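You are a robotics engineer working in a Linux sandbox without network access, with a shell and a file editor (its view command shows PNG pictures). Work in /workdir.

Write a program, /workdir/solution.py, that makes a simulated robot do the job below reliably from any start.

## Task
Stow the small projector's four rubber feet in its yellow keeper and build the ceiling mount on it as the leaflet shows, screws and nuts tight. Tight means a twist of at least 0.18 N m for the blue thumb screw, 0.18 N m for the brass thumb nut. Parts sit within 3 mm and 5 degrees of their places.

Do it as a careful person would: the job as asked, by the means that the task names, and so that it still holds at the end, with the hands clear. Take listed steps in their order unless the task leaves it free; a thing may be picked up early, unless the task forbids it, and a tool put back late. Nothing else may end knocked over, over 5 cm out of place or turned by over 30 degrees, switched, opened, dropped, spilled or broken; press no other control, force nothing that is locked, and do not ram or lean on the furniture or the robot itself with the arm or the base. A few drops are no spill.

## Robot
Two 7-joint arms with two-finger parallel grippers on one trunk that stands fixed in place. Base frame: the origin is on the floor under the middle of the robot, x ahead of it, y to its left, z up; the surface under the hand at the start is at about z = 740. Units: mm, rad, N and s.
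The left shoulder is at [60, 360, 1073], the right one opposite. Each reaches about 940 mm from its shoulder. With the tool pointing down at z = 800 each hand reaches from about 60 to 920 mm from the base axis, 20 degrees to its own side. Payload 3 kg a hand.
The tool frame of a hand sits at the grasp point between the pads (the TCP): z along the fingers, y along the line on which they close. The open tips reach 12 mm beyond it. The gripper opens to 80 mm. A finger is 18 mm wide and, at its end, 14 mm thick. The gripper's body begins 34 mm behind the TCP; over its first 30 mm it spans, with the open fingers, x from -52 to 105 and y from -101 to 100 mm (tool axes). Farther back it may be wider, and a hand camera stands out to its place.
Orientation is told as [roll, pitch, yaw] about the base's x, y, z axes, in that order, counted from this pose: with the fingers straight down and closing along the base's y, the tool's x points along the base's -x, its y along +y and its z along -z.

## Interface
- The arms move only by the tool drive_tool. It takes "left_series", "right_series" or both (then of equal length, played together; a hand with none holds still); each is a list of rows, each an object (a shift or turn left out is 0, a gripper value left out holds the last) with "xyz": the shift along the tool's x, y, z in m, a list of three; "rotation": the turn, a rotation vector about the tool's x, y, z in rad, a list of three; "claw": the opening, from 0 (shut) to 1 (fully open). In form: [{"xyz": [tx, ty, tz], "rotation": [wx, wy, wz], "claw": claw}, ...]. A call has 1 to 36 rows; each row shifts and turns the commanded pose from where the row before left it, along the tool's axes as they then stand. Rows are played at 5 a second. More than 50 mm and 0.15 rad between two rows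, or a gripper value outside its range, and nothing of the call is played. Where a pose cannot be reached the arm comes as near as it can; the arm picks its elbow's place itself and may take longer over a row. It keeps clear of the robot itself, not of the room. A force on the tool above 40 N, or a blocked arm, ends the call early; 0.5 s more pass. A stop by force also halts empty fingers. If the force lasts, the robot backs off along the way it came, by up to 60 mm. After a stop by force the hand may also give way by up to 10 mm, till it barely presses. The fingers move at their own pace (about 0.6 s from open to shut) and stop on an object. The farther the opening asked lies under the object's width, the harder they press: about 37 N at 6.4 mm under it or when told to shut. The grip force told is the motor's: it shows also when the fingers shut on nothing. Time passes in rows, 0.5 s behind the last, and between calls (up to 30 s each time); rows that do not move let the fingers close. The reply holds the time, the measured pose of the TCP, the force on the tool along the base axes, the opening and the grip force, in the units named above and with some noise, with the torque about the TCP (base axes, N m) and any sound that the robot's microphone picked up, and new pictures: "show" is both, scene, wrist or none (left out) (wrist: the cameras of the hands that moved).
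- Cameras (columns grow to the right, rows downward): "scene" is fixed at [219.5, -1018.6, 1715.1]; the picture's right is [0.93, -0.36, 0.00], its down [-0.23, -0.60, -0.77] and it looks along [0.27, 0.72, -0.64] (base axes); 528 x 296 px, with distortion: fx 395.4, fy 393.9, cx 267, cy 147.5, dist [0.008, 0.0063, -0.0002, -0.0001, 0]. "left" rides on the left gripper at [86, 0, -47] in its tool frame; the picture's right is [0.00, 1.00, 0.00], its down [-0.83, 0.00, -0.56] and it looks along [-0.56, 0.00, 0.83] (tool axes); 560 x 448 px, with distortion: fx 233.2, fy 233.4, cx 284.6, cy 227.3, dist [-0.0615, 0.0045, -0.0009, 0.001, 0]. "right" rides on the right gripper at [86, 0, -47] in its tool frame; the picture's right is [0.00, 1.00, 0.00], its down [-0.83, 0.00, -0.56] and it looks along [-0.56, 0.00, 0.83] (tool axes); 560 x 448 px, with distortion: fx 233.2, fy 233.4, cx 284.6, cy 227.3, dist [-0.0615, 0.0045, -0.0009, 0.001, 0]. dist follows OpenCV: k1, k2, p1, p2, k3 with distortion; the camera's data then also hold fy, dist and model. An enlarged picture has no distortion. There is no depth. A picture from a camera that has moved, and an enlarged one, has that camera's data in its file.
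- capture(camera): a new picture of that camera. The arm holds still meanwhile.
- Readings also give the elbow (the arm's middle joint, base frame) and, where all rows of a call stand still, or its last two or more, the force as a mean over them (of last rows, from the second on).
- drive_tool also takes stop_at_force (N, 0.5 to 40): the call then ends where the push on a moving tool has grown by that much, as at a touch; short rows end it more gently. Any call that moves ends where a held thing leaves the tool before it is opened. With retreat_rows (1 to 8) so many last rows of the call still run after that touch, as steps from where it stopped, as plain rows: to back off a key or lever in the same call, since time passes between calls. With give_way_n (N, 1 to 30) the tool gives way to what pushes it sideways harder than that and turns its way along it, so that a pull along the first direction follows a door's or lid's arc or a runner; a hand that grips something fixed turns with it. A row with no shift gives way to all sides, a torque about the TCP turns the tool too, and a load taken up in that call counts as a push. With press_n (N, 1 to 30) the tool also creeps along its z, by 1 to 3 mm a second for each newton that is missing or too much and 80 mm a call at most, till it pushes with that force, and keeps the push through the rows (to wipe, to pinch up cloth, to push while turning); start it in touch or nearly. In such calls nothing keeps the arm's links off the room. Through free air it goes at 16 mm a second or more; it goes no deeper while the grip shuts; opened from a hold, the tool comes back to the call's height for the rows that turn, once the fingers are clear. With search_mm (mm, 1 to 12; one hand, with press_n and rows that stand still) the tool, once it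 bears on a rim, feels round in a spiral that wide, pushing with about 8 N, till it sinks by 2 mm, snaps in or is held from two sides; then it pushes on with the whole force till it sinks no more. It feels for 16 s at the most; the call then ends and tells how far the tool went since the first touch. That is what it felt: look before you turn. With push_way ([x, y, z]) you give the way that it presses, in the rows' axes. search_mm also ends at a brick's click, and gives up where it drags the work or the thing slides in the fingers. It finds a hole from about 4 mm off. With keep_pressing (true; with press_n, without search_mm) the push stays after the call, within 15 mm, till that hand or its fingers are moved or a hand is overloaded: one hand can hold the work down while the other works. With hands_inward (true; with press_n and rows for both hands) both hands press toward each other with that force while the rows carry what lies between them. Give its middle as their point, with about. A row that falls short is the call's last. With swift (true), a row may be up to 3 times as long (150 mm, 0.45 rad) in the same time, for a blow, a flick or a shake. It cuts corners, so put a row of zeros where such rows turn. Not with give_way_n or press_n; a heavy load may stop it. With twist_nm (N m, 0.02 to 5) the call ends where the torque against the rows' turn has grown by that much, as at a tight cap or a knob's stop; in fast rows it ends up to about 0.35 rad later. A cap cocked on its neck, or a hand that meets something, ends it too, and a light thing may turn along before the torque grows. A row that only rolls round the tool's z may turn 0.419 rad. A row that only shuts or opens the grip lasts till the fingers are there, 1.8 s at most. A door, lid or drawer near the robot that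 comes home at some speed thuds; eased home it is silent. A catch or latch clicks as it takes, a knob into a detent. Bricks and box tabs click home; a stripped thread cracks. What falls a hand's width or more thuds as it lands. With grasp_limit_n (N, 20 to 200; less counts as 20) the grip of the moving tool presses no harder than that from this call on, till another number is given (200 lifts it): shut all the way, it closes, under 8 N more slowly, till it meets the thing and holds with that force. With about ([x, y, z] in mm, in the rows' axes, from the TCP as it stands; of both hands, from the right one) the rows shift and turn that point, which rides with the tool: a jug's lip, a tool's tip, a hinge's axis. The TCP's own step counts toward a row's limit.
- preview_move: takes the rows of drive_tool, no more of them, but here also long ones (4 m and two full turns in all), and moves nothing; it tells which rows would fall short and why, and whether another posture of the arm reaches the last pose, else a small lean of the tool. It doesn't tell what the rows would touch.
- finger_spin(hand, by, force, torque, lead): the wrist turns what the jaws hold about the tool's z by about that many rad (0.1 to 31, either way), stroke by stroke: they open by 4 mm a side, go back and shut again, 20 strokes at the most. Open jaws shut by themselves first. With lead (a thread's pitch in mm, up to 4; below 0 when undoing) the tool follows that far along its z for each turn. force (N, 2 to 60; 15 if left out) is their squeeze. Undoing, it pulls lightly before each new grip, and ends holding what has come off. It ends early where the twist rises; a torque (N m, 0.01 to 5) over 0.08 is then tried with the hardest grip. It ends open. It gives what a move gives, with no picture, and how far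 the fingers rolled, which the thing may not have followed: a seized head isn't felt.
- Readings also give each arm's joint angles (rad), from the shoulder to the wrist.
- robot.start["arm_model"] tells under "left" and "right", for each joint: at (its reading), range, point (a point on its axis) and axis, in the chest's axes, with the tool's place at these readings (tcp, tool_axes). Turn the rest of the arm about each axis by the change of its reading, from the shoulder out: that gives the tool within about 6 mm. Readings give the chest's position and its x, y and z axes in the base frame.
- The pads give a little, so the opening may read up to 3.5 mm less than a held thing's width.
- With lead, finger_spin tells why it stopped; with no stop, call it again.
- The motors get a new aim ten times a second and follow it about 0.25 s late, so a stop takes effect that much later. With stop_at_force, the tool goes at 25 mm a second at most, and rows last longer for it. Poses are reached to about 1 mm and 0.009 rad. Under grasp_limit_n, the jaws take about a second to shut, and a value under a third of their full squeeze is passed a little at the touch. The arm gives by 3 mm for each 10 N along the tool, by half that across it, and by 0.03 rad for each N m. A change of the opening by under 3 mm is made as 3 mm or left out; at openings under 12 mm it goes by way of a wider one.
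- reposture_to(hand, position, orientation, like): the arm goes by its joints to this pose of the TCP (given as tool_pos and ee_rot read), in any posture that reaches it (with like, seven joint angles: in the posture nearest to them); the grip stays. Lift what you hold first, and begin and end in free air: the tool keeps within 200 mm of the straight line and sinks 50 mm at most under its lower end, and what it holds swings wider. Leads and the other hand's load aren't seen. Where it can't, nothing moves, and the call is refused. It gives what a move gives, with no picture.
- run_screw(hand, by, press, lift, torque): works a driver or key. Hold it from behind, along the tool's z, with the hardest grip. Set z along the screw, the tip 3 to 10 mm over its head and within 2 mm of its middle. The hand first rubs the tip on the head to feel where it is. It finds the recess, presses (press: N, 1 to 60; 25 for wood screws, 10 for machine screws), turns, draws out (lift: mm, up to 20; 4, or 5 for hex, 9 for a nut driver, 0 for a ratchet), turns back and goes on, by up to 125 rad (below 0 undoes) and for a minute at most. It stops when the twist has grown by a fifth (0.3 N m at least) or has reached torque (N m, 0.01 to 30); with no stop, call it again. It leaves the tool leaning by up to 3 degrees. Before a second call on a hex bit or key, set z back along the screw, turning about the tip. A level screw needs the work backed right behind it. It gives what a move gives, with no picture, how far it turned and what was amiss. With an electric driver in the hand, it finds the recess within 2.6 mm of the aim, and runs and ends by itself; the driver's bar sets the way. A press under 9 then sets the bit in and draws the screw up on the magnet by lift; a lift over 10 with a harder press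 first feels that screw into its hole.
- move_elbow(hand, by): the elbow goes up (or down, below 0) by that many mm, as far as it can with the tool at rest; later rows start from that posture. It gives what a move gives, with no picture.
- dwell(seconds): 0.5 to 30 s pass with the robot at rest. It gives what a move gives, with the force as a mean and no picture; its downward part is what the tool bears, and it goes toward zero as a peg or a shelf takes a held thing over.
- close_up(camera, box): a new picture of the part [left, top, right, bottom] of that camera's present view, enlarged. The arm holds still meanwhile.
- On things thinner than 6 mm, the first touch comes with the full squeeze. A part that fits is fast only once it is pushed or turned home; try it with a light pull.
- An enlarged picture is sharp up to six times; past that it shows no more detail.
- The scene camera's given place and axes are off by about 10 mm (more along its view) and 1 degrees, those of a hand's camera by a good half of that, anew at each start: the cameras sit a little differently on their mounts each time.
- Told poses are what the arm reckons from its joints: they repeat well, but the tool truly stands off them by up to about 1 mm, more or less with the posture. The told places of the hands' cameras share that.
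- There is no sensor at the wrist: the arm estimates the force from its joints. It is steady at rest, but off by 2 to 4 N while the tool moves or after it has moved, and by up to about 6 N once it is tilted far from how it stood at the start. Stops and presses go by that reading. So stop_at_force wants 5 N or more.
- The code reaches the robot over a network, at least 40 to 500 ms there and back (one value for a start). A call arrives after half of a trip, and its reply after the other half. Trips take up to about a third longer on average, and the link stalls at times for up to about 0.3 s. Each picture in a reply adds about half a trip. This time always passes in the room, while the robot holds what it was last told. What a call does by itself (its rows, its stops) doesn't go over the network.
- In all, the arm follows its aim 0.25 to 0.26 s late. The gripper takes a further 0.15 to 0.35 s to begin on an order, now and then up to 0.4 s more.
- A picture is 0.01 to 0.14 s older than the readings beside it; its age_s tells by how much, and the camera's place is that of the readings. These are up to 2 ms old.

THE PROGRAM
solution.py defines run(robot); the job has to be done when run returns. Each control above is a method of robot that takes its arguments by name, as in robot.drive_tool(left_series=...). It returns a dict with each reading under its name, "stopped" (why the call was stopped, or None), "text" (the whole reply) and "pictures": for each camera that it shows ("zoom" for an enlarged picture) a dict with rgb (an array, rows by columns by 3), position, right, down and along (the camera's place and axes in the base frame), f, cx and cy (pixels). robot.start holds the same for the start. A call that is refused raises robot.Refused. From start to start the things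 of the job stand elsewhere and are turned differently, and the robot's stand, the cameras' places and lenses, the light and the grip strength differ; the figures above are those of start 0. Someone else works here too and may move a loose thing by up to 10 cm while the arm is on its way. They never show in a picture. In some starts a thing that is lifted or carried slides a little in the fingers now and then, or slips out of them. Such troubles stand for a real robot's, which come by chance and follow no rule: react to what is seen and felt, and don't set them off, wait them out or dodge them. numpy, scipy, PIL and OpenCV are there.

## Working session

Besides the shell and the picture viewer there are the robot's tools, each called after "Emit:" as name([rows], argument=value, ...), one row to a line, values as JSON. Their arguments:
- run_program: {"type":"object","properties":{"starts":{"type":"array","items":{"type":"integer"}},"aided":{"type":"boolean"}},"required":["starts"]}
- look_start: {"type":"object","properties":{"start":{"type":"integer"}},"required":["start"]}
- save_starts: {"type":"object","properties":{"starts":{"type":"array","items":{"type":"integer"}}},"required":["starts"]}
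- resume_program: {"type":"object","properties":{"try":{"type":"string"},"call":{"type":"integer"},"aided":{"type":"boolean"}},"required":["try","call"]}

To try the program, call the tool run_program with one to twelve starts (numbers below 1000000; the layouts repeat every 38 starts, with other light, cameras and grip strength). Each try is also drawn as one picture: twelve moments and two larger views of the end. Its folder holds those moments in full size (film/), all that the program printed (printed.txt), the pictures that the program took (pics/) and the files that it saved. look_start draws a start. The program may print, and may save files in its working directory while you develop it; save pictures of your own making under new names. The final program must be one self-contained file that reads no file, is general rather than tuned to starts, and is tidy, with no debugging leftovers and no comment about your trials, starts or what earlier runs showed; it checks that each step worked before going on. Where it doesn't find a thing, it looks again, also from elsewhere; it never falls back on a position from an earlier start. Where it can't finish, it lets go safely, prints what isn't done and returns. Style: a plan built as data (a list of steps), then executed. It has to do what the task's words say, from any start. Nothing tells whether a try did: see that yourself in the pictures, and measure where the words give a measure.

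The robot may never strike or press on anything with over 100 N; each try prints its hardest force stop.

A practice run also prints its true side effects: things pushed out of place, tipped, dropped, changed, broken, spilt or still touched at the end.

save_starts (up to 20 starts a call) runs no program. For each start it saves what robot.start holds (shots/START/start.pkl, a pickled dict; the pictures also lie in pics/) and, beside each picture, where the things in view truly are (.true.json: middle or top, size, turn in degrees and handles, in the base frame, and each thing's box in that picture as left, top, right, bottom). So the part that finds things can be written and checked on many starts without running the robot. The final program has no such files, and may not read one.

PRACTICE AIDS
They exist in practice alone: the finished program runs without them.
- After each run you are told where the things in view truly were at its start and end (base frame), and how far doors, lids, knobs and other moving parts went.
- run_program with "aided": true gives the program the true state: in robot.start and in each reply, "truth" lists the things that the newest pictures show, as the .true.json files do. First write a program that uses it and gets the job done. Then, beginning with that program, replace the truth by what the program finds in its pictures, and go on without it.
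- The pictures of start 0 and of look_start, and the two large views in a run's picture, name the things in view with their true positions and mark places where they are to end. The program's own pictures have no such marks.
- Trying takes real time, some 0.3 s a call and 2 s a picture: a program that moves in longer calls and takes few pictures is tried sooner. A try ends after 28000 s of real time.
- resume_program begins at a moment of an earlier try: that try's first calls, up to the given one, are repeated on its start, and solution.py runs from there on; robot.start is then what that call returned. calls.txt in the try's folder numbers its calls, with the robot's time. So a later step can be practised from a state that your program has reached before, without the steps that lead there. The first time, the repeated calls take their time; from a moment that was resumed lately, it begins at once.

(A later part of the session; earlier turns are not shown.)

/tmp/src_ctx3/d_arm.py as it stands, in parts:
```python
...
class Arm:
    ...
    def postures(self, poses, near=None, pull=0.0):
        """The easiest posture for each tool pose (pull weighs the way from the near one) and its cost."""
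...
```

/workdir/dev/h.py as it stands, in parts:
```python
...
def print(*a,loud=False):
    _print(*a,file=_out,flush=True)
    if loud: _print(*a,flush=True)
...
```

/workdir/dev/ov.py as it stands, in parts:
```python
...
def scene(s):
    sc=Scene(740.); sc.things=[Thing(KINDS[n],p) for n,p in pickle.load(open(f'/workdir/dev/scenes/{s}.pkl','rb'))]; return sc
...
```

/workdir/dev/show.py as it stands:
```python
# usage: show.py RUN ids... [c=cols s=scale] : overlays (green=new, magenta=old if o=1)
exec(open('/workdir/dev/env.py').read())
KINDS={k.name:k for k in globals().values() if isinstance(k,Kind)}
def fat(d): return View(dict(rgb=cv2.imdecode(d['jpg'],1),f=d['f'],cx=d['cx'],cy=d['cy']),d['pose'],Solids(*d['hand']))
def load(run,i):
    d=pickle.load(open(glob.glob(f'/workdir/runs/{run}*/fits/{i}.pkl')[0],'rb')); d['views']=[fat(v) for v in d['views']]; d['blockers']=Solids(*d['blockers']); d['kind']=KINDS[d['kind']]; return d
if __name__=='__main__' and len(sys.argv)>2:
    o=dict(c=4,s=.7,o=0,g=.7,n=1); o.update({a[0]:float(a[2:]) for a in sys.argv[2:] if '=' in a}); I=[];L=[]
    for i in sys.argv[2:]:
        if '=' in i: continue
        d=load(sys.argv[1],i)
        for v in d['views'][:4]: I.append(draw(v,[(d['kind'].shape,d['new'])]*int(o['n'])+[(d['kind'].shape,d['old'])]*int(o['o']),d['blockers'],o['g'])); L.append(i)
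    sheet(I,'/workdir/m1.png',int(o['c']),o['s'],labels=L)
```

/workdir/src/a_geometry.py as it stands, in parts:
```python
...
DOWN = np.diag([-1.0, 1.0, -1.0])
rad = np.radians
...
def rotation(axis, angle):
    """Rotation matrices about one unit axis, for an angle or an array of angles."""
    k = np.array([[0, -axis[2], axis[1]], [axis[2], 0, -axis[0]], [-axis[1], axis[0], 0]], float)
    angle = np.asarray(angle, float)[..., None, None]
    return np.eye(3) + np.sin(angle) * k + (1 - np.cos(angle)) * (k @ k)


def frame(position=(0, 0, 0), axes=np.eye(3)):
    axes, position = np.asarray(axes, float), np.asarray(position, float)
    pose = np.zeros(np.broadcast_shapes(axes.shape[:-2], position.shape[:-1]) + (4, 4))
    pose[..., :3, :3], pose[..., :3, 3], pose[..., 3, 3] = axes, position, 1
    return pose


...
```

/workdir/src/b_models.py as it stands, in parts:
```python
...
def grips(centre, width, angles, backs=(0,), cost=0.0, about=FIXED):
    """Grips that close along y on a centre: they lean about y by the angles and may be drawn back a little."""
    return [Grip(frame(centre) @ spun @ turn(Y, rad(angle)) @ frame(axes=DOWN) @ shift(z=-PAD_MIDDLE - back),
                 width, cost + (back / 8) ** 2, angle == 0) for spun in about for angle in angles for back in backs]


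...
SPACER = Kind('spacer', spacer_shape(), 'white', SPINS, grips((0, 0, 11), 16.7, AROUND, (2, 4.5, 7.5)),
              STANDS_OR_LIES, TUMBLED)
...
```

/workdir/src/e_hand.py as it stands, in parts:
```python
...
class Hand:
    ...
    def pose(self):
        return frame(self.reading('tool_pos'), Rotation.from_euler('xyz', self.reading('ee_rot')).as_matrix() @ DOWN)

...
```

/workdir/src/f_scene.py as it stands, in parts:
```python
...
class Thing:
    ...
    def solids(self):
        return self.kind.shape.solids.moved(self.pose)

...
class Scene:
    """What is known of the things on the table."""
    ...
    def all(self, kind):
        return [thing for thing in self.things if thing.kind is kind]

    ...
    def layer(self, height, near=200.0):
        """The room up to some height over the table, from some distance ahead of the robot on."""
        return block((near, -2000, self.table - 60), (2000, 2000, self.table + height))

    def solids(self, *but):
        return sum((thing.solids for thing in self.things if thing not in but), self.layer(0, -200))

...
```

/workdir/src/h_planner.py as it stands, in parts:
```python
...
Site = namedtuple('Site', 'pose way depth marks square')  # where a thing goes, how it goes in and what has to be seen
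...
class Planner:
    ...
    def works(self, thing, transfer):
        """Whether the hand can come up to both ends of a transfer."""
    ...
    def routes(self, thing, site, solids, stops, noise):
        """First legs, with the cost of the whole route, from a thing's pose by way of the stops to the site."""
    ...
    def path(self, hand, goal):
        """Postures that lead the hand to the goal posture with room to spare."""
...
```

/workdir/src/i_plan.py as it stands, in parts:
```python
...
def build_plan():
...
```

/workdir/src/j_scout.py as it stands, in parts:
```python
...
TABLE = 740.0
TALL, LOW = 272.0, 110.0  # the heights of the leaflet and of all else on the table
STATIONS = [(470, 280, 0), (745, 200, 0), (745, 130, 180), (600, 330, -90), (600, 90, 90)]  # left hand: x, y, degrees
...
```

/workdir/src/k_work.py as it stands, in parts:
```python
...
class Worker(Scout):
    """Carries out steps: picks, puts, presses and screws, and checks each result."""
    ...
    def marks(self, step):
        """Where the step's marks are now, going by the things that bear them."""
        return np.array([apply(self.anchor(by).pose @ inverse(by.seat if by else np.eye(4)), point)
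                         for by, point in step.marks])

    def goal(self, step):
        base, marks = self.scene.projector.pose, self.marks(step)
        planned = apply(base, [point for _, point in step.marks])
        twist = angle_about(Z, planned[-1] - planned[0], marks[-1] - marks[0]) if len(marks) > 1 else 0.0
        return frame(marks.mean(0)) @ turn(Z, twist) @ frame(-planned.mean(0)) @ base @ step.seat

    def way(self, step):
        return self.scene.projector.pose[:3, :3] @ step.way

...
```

Emit:
run_program(starts=[0,1])

```text
start 0: the program ran to its end; ended at 523 s after 348 calls; force stops 0; side effects: none; picture: runs/016_start0/film.png
truly, at the start (base frame, mm): small projector middle [672.0, 15.0, 787.0], turned -179.0 degrees; rubber foot middle [772.0, 78.0, 838.0], turned -179.0 degrees; rubber foot middle [773.0, -66.0, 838.0], turned -179.0 degrees; rubber foot middle [572.0, 75.0, 838.0], turned -179.0 degrees; rubber foot middle [573.0, -69.0, 838.0], turned -179.0 degrees; white spacer middle [596.0, -440.0, 749.0], turned -167.0 degrees; white spacer middle [614.0, -403.0, 749.0], turned -74.0 degrees; white spacer middle [580.0, -154.0, 749.0], turned 43.0 degrees; white spacer middle [472.0, 47.0, 749.0], turned 77.0 degrees; mount arm middle [633.0, 389.0, 752.0], turned 80.0 degrees; mount arm middle [621.0, 211.0, 758.0], turned -83.0 degrees; mount disc middle [770.0, -322.0, 764.0], turned 5.0 degrees; drop post middle [795.0, 316.0, 784.0], turned -68.0 degrees; red locking pin middle [551.0, -337.0, 764.0], turned -90.0 degrees; blue thumb screw middle [478.0, -122.0, 753.0], turned -24.0 degrees; blue thumb screw middle [457.0, -68.0, 753.0], turned 94.0 degrees
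truly, at the end (base frame, mm): small projector middle [672.0, 15.0, 787.0], turned -179.0 degrees; rubber foot middle [654.0, 86.0, 831.0], turned -165.0 degrees; rubber foot middle [618.0, 86.0, 830.0], turned 166.0 degrees; rubber foot middle [726.0, 87.0, 830.0], turned -149.0 degrees; rubber foot middle [690.0, 87.0, 831.0], turned -160.0 degrees; white spacer middle [596.0, -440.0, 749.0], turned -167.0 degrees; white spacer middle [572.0, 75.0, 838.0], turned -112.0 degrees; white spacer middle [580.0, -154.0, 749.0], turned 43.0 degrees; white spacer middle [573.0, -69.0, 838.0], turned 8.0 degrees; mount arm middle [633.0, 389.0, 752.0], turned 80.0 degrees; mount arm middle [621.0, 211.0, 758.0], turned -83.0 degrees; mount disc middle [770.0, -322.0, 764.0], turned 5.0 degrees; drop post middle [795.0, 316.0, 784.0], turned -68.0 degrees; red locking pin middle [551.0, -337.0, 764.0], turned -90.0 degrees; blue thumb screw middle [478.0, -122.0, 753.0], turned -24.0 degrees; blue thumb screw middle [457.0, -68.0, 753.0], turned 94.0 degrees
ABORT at 6 Setback('it went wrong too often')

start 1: the program ran to its end; ended at 598 s after 379 calls; force stops 1, the hardest at 40 N; side effects: cm spacer is still touched; picture: runs/016_start1/film.png
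truly, at the start (base frame, mm): small projector middle [627.0, 5.0, 787.0], turned -90.0 degrees; rubber foot middle [565.0, 104.0, 838.0], turned -90.0 degrees; rubber foot middle [709.0, 105.0, 838.0], turned -90.0 degrees; rubber foot middle [566.0, -96.0, 838.0], turned -90.0 degrees; rubber foot middle [710.0, -95.0, 838.0], turned -90.0 degrees; white spacer middle [770.0, -119.0, 749.0], turned -173.0 degrees; white spacer middle [558.0, -157.0, 749.0], turned 108.0 degrees; white spacer middle [476.0, -206.0, 749.0], turned -3.0 degrees; white spacer middle [561.0, -405.0, 749.0], turned -168.0 degrees; mount arm middle [661.0, 327.0, 762.0], turned 103.0 degrees; mount arm middle [624.0, 222.0, 764.0], turned -74.0 degrees; mount disc middle [904.0, -364.0, 764.0], turned 151.0 degrees; drop post middle [861.0, 305.0, 784.0], turned 146.0 degrees; red locking pin middle [601.0, -337.0, 764.0], turned -90.0 degrees; blue thumb screw middle [735.0, -426.0, 753.0], turned -21.0 degrees; blue thumb screw middle [510.0, -367.0, 753.0], turned 147.0 degrees
truly, at the end (base frame, mm): small projector middle [627.0, 5.0, 787.0], turned -89.0 degrees; rubber foot middle [555.0, 22.0, 832.0], turned -56.0 degrees; rubber foot middle [555.0, 57.0, 831.0], turned -75.0 degrees; rubber foot middle [556.0, -50.0, 831.0], turned -119.0 degrees; rubber foot middle [555.0, -14.0, 831.0], turned -104.0 degrees; white spacer middle [567.0, -94.0, 855.0], turned -66.0 degrees; white spacer middle [558.0, -157.0, 749.0], turned 108.0 degrees; white spacer middle [710.0, -95.0, 838.0], turned 25.0 degrees; white spacer middle [561.0, -405.0, 749.0], turned -168.0 degrees; mount arm middle [661.0, 327.0, 762.0], turned 103.0 degrees; mount arm middle [624.0, 222.0, 764.0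], turned -74.0 degrees; mount disc middle [904.0, -364.0, 764.0], turned 151.0 degrees; drop post middle [861.0, 305.0, 784.0], turned 146.0 degrees; red locking pin middle [601.0, -337.0, 764.0], turned -90.0 degrees; blue thumb screw middle [735.0, -426.0, 753.0], turned -21.0 degrees; blue thumb screw middle [510.0, -367.0, 753.0], turned 147.0 degrees
ABORT at 5 Setback('it went wrong too often')
```

```bash
cd /workdir; cut -c1-190 runs/016_start0/log.txt | grep -v "^ *\[.*TOUCH" | head -130
```

```text
  calibrated 7 7 [ 0.41  2.4  -8.15 -0.08  0.22 -0.01] [672.02   4.4  740.04] -179.36
  calibrated 7 7 [-0.65 -6.95  2.46 -0.35  0.11  0.3 ] [672.35   4.46 739.95] -179.32
  find#1 leaflet x1 24v 2s 0.66(904,12,873 0°)
  find#2 mount disc x1 24v 1s 0.79(769,-322,763 0°)
  find#3 mount arm x2 24v 2s 0.85(621,210,757 19°) 0.84(633,389,751 19°)
  find#4 drop post x1 24v 2s 0.87(794,316,783 0°)
  find#5 screw tray x1 24v 4s 0.73(586,-285,756 0°) 0.33(604,220,754 0°)
  find#6 arm tray x1 24v 1s 0.71(604,225,752 0°)
  find#7 post stand x1 24v 1s 0.74(774,225,749 0°)
  find#8 locking pin x1 24v 1s 0.61(557,-333,765 74°)
  find#9 thumb screw x4 24v 3s 0.74(456,-67,752 89°) 0.65(547,-244,758 89°) 0.62(481,-141,737 85°) 0.55(564,-222,777 92°)
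  find#10 thumb nut x2 24v 2s 0.71(635,-184,749 48°) 0.56(581,-378,786 1°)
  find#11 spacer x4 24v 7s 0.76(472,46,749 0°) 0.48(620,501,765 179°) 0.34(621,555,783 38°) 0.34(632,527,790 138°) 0.32(996,613,784 140°)
  find#12 spacer x3 4v 6s 0.32(658,451,787 93°) 0.32(620,503,764 179°) 0.22(629,519,746 97°) 0.22(623,505,785 90°)
  find#13 spacer x3 4v 6s 0.28(620,554,760 90°) 0.25(617,553,788 171°) 0.24(632,514,743 89°) 0.21(625,510,761 80°)
  find#14 spacer x3 4v 5s 0.29(620,555,757 83°) 0.24(621,503,764 89°) 0.23(617,553,787 179°) 0.21(630,517,744 91°)
  find#15 spacer x3 60v 8s 0.81(613,-403,749 0°) 0.81(580,-153,749 0°) 0.55(643,584,740 96°) 0.44(623,504,749 89°)
== checkpoint step 0 call 184 t 288.7 cpu 56
STEP 0 stow rubber foot 1 in the keeper
 transfer left [571.36  75.27 837.32] -> [725.23  87.44 821.99] True lean [0. 0.]
  fit#1 rubber foot ok sup [0.8] n 74 d [ 0.4  -0.04  0.43] rot 0.4
   gap 14.6
  fit#2 rubber foot ok sup [0.5, 0.46] n 50 d [ 0.39 -0.68 -0.21] rot 1.0
  fit#3 projector ok sup [0.37, 0.62] n 213 d [ 0.81 -0.18  0.56] rot 0.0
  fit#4 rubber foot ok sup [0.5, 0.52] n 49 d [ 0.16 -0.12 -0.04] rot 0.0
   lowered: off [-0.08 -0.59  0.53] F [-0.6  0.3  2. ]
  fit#5 rubber foot ok sup [0.89] n 63 d [-0.71  0.9   0.28] rot 0.5
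   seat: out 3.81 aside 0.85 angle 0.4
   pressed: sunk 3.97 [-11.6   5.2  30.4]
  fit#6 rubber foot ok sup [0.9] n 53 d [ 0.56 -0.    0.25] rot 0.3
   seat: out 0.25 aside 0.40 angle 0.3
== checkpoint step 1 call 211 t 327.5 cpu 57
STEP 1 stow rubber foot 2 in the keeper
 transfer left [573.86 -68.95 837.87] -> [690.01  86.85 822.55] True lean [0. 0.]
  fit#7 rubber foot ok sup [0.86] n 67 d [0.02 0.59 0.25] rot 0.4
   gap 14.6
  fit#8 rubber foot ok sup [0.53, 0.5] n 52 d [ 0.18 -1.03 -0.65] rot 2.5
  fit#9 projector ok sup [0.68, 0.68] n 270 d [-0.35  0.33 -0.12] rot 0.0
  fit#10 rubber foot ok sup [0.57, 0.57] n 52 d [ 0.48 -0.44 -0.7 ] rot 1.5
   lowered: off [-0.53 -0.46 -0.01] F [-1.1 -0.2  2.8]
  fit#11 rubber foot ok sup [0.74, 0.73] n 80 d [-0.39  0.54  0.53] rot 0.8
   seat: out 3.51 aside 0.93 angle 0.9
   pressed: sunk 3.65 [-10.2   5.1  30.4]
  fit#12 rubber foot ok sup [0.9] n 54 d [ 1.27 -0.11  0.3 ] rot 0.5
   seat: out 0.30 aside 0.35 angle 0.5
== checkpoint step 2 call 237 t 361.0 cpu 58
STEP 2 stow rubber foot 3 in the keeper
 transfer left [771.77  77.76 837.76] -> [653.65  86.75 822.43] True lean [0.01 0.01]
  fit#13 rubber foot ok sup [0.86] n 70 d [-0.23  0.29  0.29] rot 0.6
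   gap 14.4
  fit#14 rubber foot ok sup [0.58, 0.46] n 48 d [ 0.64 -0.78 -0.23] rot 0.9
  fit#15 projector ok sup [0.67, 0.67] n 274 d [ 0.13 -0.21  0.07] rot 0.1
  fit#16 rubber foot ok sup [0.54, 0.54] n 47 d [ 0.25 -0.27 -0.2 ] rot 0.9
   lowered: off [-0.46 -0.29  0.72] F [-1.   0.7  2.7]
  fit#17 rubber foot ok sup [0.86] n 63 d [-0.25  0.65  0.21] rot 0.5
   seat: out 3.93 aside 0.81 angle 0.5
   pressed: sunk 4.23 [-10.    5.2  30.9]
  fit#18 rubber foot ok sup [0.9] n 53 d [ 0.77 -0.35  0.25] rot 0.4
   seat: out 0.25 aside 0.06 angle 0.4
== checkpoint step 3 call 262 t 392.8 cpu 58
STEP 3 stow rubber foot 4 in the keeper
 transfer right [773.72 -66.31 837.81] -> [617.7   86.04 822.5 ] True lean [0.01 0.01]
  fit#19 rubber foot ok sup [0.89] n 68 d [-0.42 -0.21  0.35] rot 0.2
   gap 14.4
  fit#20 rubber foot ok sup [0.62, 0.64] n 45 d [ 0.38  0.84 -0.57] rot 0.3
  fit#21 projector ok sup [0.64, 0.64] n 248 d [-0.2   0.75  0.23] rot 0.1
  fit#22 rubber foot ok sup [0.65, 0.64] n 47 d [ 0.25  0.35 -0.37] rot 1.8
   lowered: off [ 0.07 -0.32 -0.27] F [-0.7  0.   2.2]
  fit#23 rubber foot ok sup [0.79, 0.79] n 63 d [-0.69 -0.36  0.41] rot 0.5
   seat: out 3.15 aside 0.93 angle 0.5
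   pressed: sunk 3.68 [-7.9 -9.9 30.7]
  fit#24 rubber foot ok sup [0.77, 0.77] n 53 d [0.45 0.04 0.17] rot 0.3
   seat: out 0.17 aside 0.66 angle 0.3
== checkpoint step 4 call 288 t 429.6 cpu 59
STEP 4 set spacer 1 in its socket
 transfer left [472.07  46.61 749.34] -> [573.4  -68.03 829.71] True lean [0.07 0.01]
  fit#25 spacer ok sup [0.78, 0.78] n 173 d [0.37 0.   0.33] rot 0.0
   gap 0.0
set spacer 1 in its socket: the spacer was not between the jaws as planned
  find#16 spacer x1 4v 1s 0.85(443,4,749 0°)
 transfer left [443.02   4.92 749.67] -> [573.4  -68.03 829.71] True lean [0.41 0.01]
  fit#26 spacer ok sup [0.79, 0.79] n 173 d [0.16 0.27 0.15] rot 0.3
   gap 15.1
  fit#27 spacer ok sup [0.68, 0.67] n 120 d [ 0.42 -0.02 -0.16] rot 0.3
  fit#28 projector ok sup [0.59, 0.59] n 123 d [ 0.77 -0.71  0.03] rot 0.0
  fit#29 spacer ok sup [0.68, 0.68] n 121 d [ 0.03 -0.23 -0.13] rot 0.2
   lowered: off [-0.16 -0.32 -0.5 ] F [0.7 0.1 2.4]
  fit#30 spacer ok sup [0.81] n 158 d [0.17 0.49 0.19] rot 0.1
   seat: out -0.30 aside 0.13 angle 0.1
== checkpoint step 5 call 328 t 492.8 cpu 62
STEP 5 set spacer 2 in its socket
 transfer right [ 613.72 -403.21  749.09] -> [572.51  75.23 829.76] True lean [14.71 15.01]
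  fit#31 spacer ok sup [0.75, 0.75] n 173 d [-0.16  1.42  0.2 ] rot 1.0
   gap 15.6
  fit#32 spacer ok sup [0.72, 0.72] n 121 d [ 0.15 -0.27  0.53] rot 0.7
  fit#33 projector ok sup [0.61, 0.61] n 186 d [-1.14  0.27 -0.43] rot 0.0
  fit#34 spacer ok sup [0.74, 0.74] n 119 d [-0.08 -0.24  0.11] rot 0.1
   lowered: off [0.48 0.12 1.33] F [ 0.4 -0.4  3.5]
  fit#35 spacer ok sup [0.78, 0.78] n 153 d [-0.17 -1.22 -0.16] rot 0.6
   seat: out 1.17 aside 1.19 angle 0.2
== checkpoint step 6 call 348 t 522.5 cpu 63
STEP 6 set spacer 3 in its socket
set spacer 3 in its socket: no way is found to move the spacer
set spacer 3 in its socket: no way is found to move the spacer
set spacer 3 in its socket: no way is found to move the spacer
set spacer 3 in its socket: no way is found to move the spacer
set spacer 3 in its socket: no way is found to move the spacer
set spacer 3 in its socket: no way is found to move the spacer
set spacer 3 in its socket: no way is found to move the spacer
set spacer 3 in its socket: no way is found to move the spacer
set spacer 3 in its socket: no way is found to move the spacer
set spacer 3 in its socket: no way is found to move the spacer
set spacer 3 in its socket: no way is found to move the spacer
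set spacer 3 in its socket: no way is found to move the spacer
set spacer 3 in its socket: no way is found to move the spacer
ABORT at 6 Setback('it went wrong too often')
Traceback (most recent call last):
  File "solution.py", line 1958, in run
    print('STEP',k,plan[k].text); w.carry_out(plan[k]); save(w,k+1)
                                  ~~~~~~~~~~~^^^^^^^^^
  File "solution.py", line 1676, in carry_out
    raise Setback('it went wrong too often')
<run_path>.Setback: it went wrong too often
```

```bash
cd /workdir; cut -c1-260 runs/016_start1/log.txt | sed -n '/STEP 4/,$p' | head -50
```

```text
STEP 4 set spacer 1 in its socket
 transfer right [ 570.89 -387.95  760.96] -> [709.91 -95.42 828.66] True lean [0.28 0.01]
  fit#25 spacer FAIL sup [0.05, 0.07] n 173 d [-7.81  1.64 -0.11] rot 0.5
set spacer 1 in its socket: the spacer is not seen where it should be
  find#15 spacer x1 4v 1s 0.80(560,-406,748 1°)
 transfer right [ 475.63 -206.81  748.89] -> [709.91 -95.42 828.66] True lean [2.07 0.01]
  fit#26 spacer ok sup [0.8, 0.8] n 173 d [-0.47  0.15  0.1 ] rot 2.2
   gap 14.9
  fit#27 spacer ok sup [0.68, 0.68] n 111 d [ 0.18  0.12 -0.16] rot 0.3
  fit#28 projector ok sup [0.65, 0.65] n 128 d [ 0.34 -0.15  0.15] rot 0.0
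  fit#29 spacer ok sup [0.62, 0.62] n 111 d [ 0.01  0.22 -0.13] rot 0.1
   lowered: off [-0.29  0.76  0.7 ] F [ 1.6 -0.5  1.6]
  fit#30 spacer ok sup [0.36, 0.79] n 155 d [-0.21 -1.52 -0.18] rot 0.3
   seat: out 0.52 aside 0.95 angle 0.1
== checkpoint step 5 call 265 t 351.1 cpu 42
STEP 5 set spacer 2 in its socket
 transfer right [ 770.31 -120.65  747.27] -> [566.26 -96.97 828.82] True lean [43.68 45.  ]
  fit#31 spacer ok sup [0.35, 0.78] n 161 d [-0.8   1.58  0.36] rot 2.3
   gap 15.4
  fit#32 spacer ok sup [0.63, 0.64] n 146 d [ 0.21 -0.83  0.56] rot 3.9
set spacer 2 in its socket: reposture_to was refused: it found no way there; nothing moved
 transfer right [ 768.94 -119.02  902.93] -> [566.26 -96.97 828.82] True lean [42.41 45.  ]
set spacer 2 in its socket: reposture_to was refused: it found no way there; nothing moved
 transfer right [ 768.94 -119.02  902.93] -> [566.26 -96.97 828.82] True lean [42.41 45.  ]
set spacer 2 in its socket: reposture_to was refused: it found no way there; nothing moved
 transfer right [ 768.94 -119.02  902.93] -> [566.26 -96.97 828.82] True lean [42.41 45.  ]
  fit#33 projector ok sup [0.62, 0.62] n 165 d [-0.11  0.89  0.  ] rot 0.0
  fit#34 spacer ok sup [0.62, 0.62] n 144 d [ 0.05 -0.18  0.07] rot 1.4
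   [285 drive_tool stopped: stopped in row 4 (right hand): TOUCH; the com]
   lowered: off [0.03 0.28 4.17] F [-1.7  0.4 -1.8]
   [286 drive_tool stopped: stopped in row 8 (right hand): it sank and bears again, or is held from two sides; the commanded pose is now the measured one]
   TEXT[286] right joints allow a turn about the tool's z of: [1.396, -5.236] | the right tool went since the first touch: [2.4, 0.6, 0.0]
   searched: off [2.25 1.13 4.11] F [-2.9 -4.1  0.8]
set spacer 2 in its socket: the spacer did not go in
 transfer right [569.05 -94.65 855.31] -> [566.18 -96.09 828.83] True lean [45.37 45.  ]
  fit#35 projector ok sup [0.65, 0.65] n 152 d [0.02 0.02 0.07] rot 0.0
  fit#36 spacer ok sup [0.68, 0.68] n 141 d [-0.06 -0.05  0.13] rot 0.8
   [295 drive_tool stopped: stopped in row 4 (right hand): TOUCH; the com]
   lowered: off [-0.13 -0.08  4.49] F [ 0.6 -2.7  1.5]
   TEXT[296] right joints allow a turn about the tool's z of: [2.793, -2.967] | the right tool went since the first touch: [0.4, -1.5, 0.0]
   searched: off [ 0.09 -1.56  4.19] F [-1.8 -6.4  6.3]
set spacer 2 in its socket: the spacer did not go in
 transfer right [565.67 -95.86 853.26] -> [566.21 -96.08 828.89] True lean [45.01 45.  ]
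  fit#37 projector ok sup [0.62, 0.63] n 149 d [ 0.25 -0.41  0.02] rot 0.0
  fit#38 spacer ok sup [0.68, 0.68] n 139 d [-0.07 -0.01  0.06] rot 0.5
   [304 drive_tool stopped: stopped in row 4 (right hand): TOUCH; the com]
   lowered: off [-0.14 -0.11  4.48] F [-0.9 -2.2  4.3]
   TEXT[305] right joints allow a turn about the tool's z of: [2.793, -2.967] | the right tool went since the first touch: [2.1, 0.6, -0.1]
   searched: off [2.05 0.54 4.39] F [-2.6  0.5  6.8]
set spacer 2 in its socket: the spacer did not go in
```

```bash
cd /workdir; rm -f .gitignore; mkdir -p bak; cat > dev/ck.py <<'E'
# offline worker from a run's checkpoint: w,plan=state('016_start0','ck6')
exec(open('/workdir/dev/show.py').read().split("if __name__")[0])
class Fake:
    class Refused(Exception): pass
    def __init__(s,n): s.start=pickle.load(open(f'/workdir/shots/{n%38}/start.pkl','rb'))
def rebuild(sc,st,plan):
    sc.table,sc.free,sc.outline=st['table'],st['free'],st['outline']; sc.things=[]
    for n,p,s,f in st['things']:
        t=Thing(KINDS[n],p); t.step=next((x for x in plan if x.text==s),None); t.fast=f; sc.things.append(t)
def state(run,name):
    d=glob.glob(f'/workdir/runs/{run}*')[0]; st=pickle.load(open(f'{d}/{name}.pkl','rb')); w=Worker(Fake(int(d.split('start')[-1]))); plan=build_plan(); rebuild(w.scene,st,plan)
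    w.hands[0].readings.update(st.get('readings',{}))
    for h,m in zip(w.hands,st['mounts']): h.mount=m
    for h,l in zip(w.hands,st.get('loads',[])):
        if l: h.load=w.scene.things[l[0]]; h.grip=h.load.kind.grips[l[1]]; h.hold=l[2]
    return w,plan
def finds(run,i):
    d=glob.glob(f'/workdir/runs/{run}*')[0]; f=pickle.load(open(f'{d}/finds/{i}.pkl','rb')); V=[]
    for x in pickle.load(open(f'{d}/finds/v{f["views"]}.pkl','rb')): v=fat(x); v.wood=x['wood']; V.append(v)
    sc=Scene(740); rebuild(sc,f['scene'],build_plan()); return KINDS[f['kind']],f['count'],V,sc,f['region'],f['found']
def things(w):
    for t in w.scene.things: print(' ',t.kind.name,t.middle,'tilt %d'%np.degrees(np.arccos(np.clip(t.pose[2,2],-1,1))),t.step and t.step.text or '')
E
cat > /tmp/a.py <<'E'
exec(open('/workdir/dev/ck.py').read())
w,plan=state('016_start0','ck6'); things(w); step=plan[6]; P=w.planner
site=Site(w.goal(step),w.way(step),step.depth,w.marks(step),False)
for t in w.scene.all(SPACER):
    if not t.step:
        R=list(P.routes(t,site,w.scene.solids(t),[],0)); print(t.middle,len(R),[(round(r[0],1),P.works(*r[1:])) for r in R[:4]])
w=Worker(Fake(0)); w.scene.unknown=w.scene.layer(TALL)
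for hand,outward in zip(w.hands,(1,-1)):
    stations=np.array(STATIONS)*[1,outward,outward]
    tools = frame(np.c_[stations[:, :2], np.full(len(stations), TABLE + 310)], rotation(Z, rad(stations[:, 2])) @ DOWN)
    q,c=hand.arm.postures(tools, hand.joints, 0.05); print(c)
    for j in q:
        try: p=w.planner.path(hand,j); print(len(p),j); hand.readings[hand.side+'_joint angles']=j
        except Setback as e: print(e,j)
E
python /tmp/a.py; head -30 runs/016_start0/calls.txt | cut -c1-100
```

```text
  projector [672.07  15.81 787.31] tilt 0 
  rubber foot [689.56  87.21 830.95] tilt 0 stow rubber foot 2 in the keeper
  rubber foot [724.99  88.04 830.89] tilt 0 stow rubber foot 1 in the keeper
  rubber foot [653.27  86.88 830.9 ] tilt 0 stow rubber foot 3 in the keeper
  rubber foot [617.05  85.78 830.82] tilt 0 stow rubber foot 4 in the keeper
  leaflet [904.89  12.81 873.52] tilt 0 
  mount disc [ 769.79 -322.95  763.63] tilt 0 
  mount arm [621.09 210.79 757.76] tilt 19 
  mount arm [633.54 389.08 751.67] tilt 19 
  drop post [794.75 316.25 783.82] tilt 0 
  screw tray [ 586.36 -285.53  756.29] tilt 0 
  arm tray [604.75 225.04 752.91] tilt 0 
  post stand [774.79 225.11 749.47] tilt 0 
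  locking pin [ 557.1  -333.03  765.68] tilt 74 
  thumb screw [456.94 -67.72 752.72] tilt 89 
  thumb screw [ 547.19 -244.31  758.36] tilt 89 
  thumb screw [ 481.77 -141.36  737.48] tilt 85 
  thumb screw [ 564.82 -222.62  777.99] tilt 92 
  thumb nut [ 635.89 -184.06  750.  ] tilt 48 
  thumb nut [ 581.44 -378.89  786.16] tilt 1 
  spacer [571.63  74.31 839.98] tilt 0 set spacer 2 in its socket
  spacer [ 580.57 -153.19  749.67] tilt 0 
  spacer [643.37 584.18 740.95] tilt 96 
  spacer [573.09 -68.39 838.48] tilt 0 set spacer 1 in its socket
[ 580.57 -153.19  749.67] 0 []
[643.37 584.18 740.95] 0 []
[0.11 0.1  0.67 0.96 1.24]
1 [ 0.12 -0.37  0.07  2.52  0.03  0.99  0.17]
1 [ 0.12  0.51  0.14  1.4  -0.07  1.23  0.27]
1 [ 0.15  0.6   0.25  1.28 -0.15  1.28 -2.74]
2 [-1.48  0.21  1.59  2.12 -0.24  1.04 -1.34]
no clear path [ 1.59  0.52 -1.3   1.86  0.55  1.19  1.68]
[0.09 0.13 0.79 1.04 1.19]
1 [ 0.12 -0.37  0.07  2.52  0.03  0.99  0.17]
1 [ 0.12  0.51  0.14  1.41 -0.07  1.23  0.27]
1 [ 0.14  0.6   0.25  1.28 -0.15  1.28 -2.74]
2 [-1.48  0.21  1.59  2.12 -0.24  1.04 -1.34]
no clear path [ 1.59  0.52 -1.3   1.86  0.55  1.19  1.68]
1 1.8 s reposture_to
2 3.7 s reposture_to
3 4.0 s close_up
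4 4.4 s close_up
5 4.8 s close_up
6 5.2 s close_up
7 5.6 s close_up
8 6.0 s close_up
9 8.9 s reposture_to
10 9.2 s close_up
11 9.7 s close_up
12 10.1 s close_up
13 10.6 s close_up
14 11.0 s close_up
15 11.4 s close_up
16 16.5 s reposture_to
17 16.8 s close_up
18 17.2 s close_up
19 17.6 s close_up
20 18.0 s close_up
21 18.5 s close_up
22 18.9 s close_up
23 22.6 s reposture_to
24 22.9 s close_up
25 23.3 s close_up
26 23.7 s close_up
27 24.1 s close_up
28 24.5 s close_up
29 24.9 s close_up
30 28.1 s reposture_to
```

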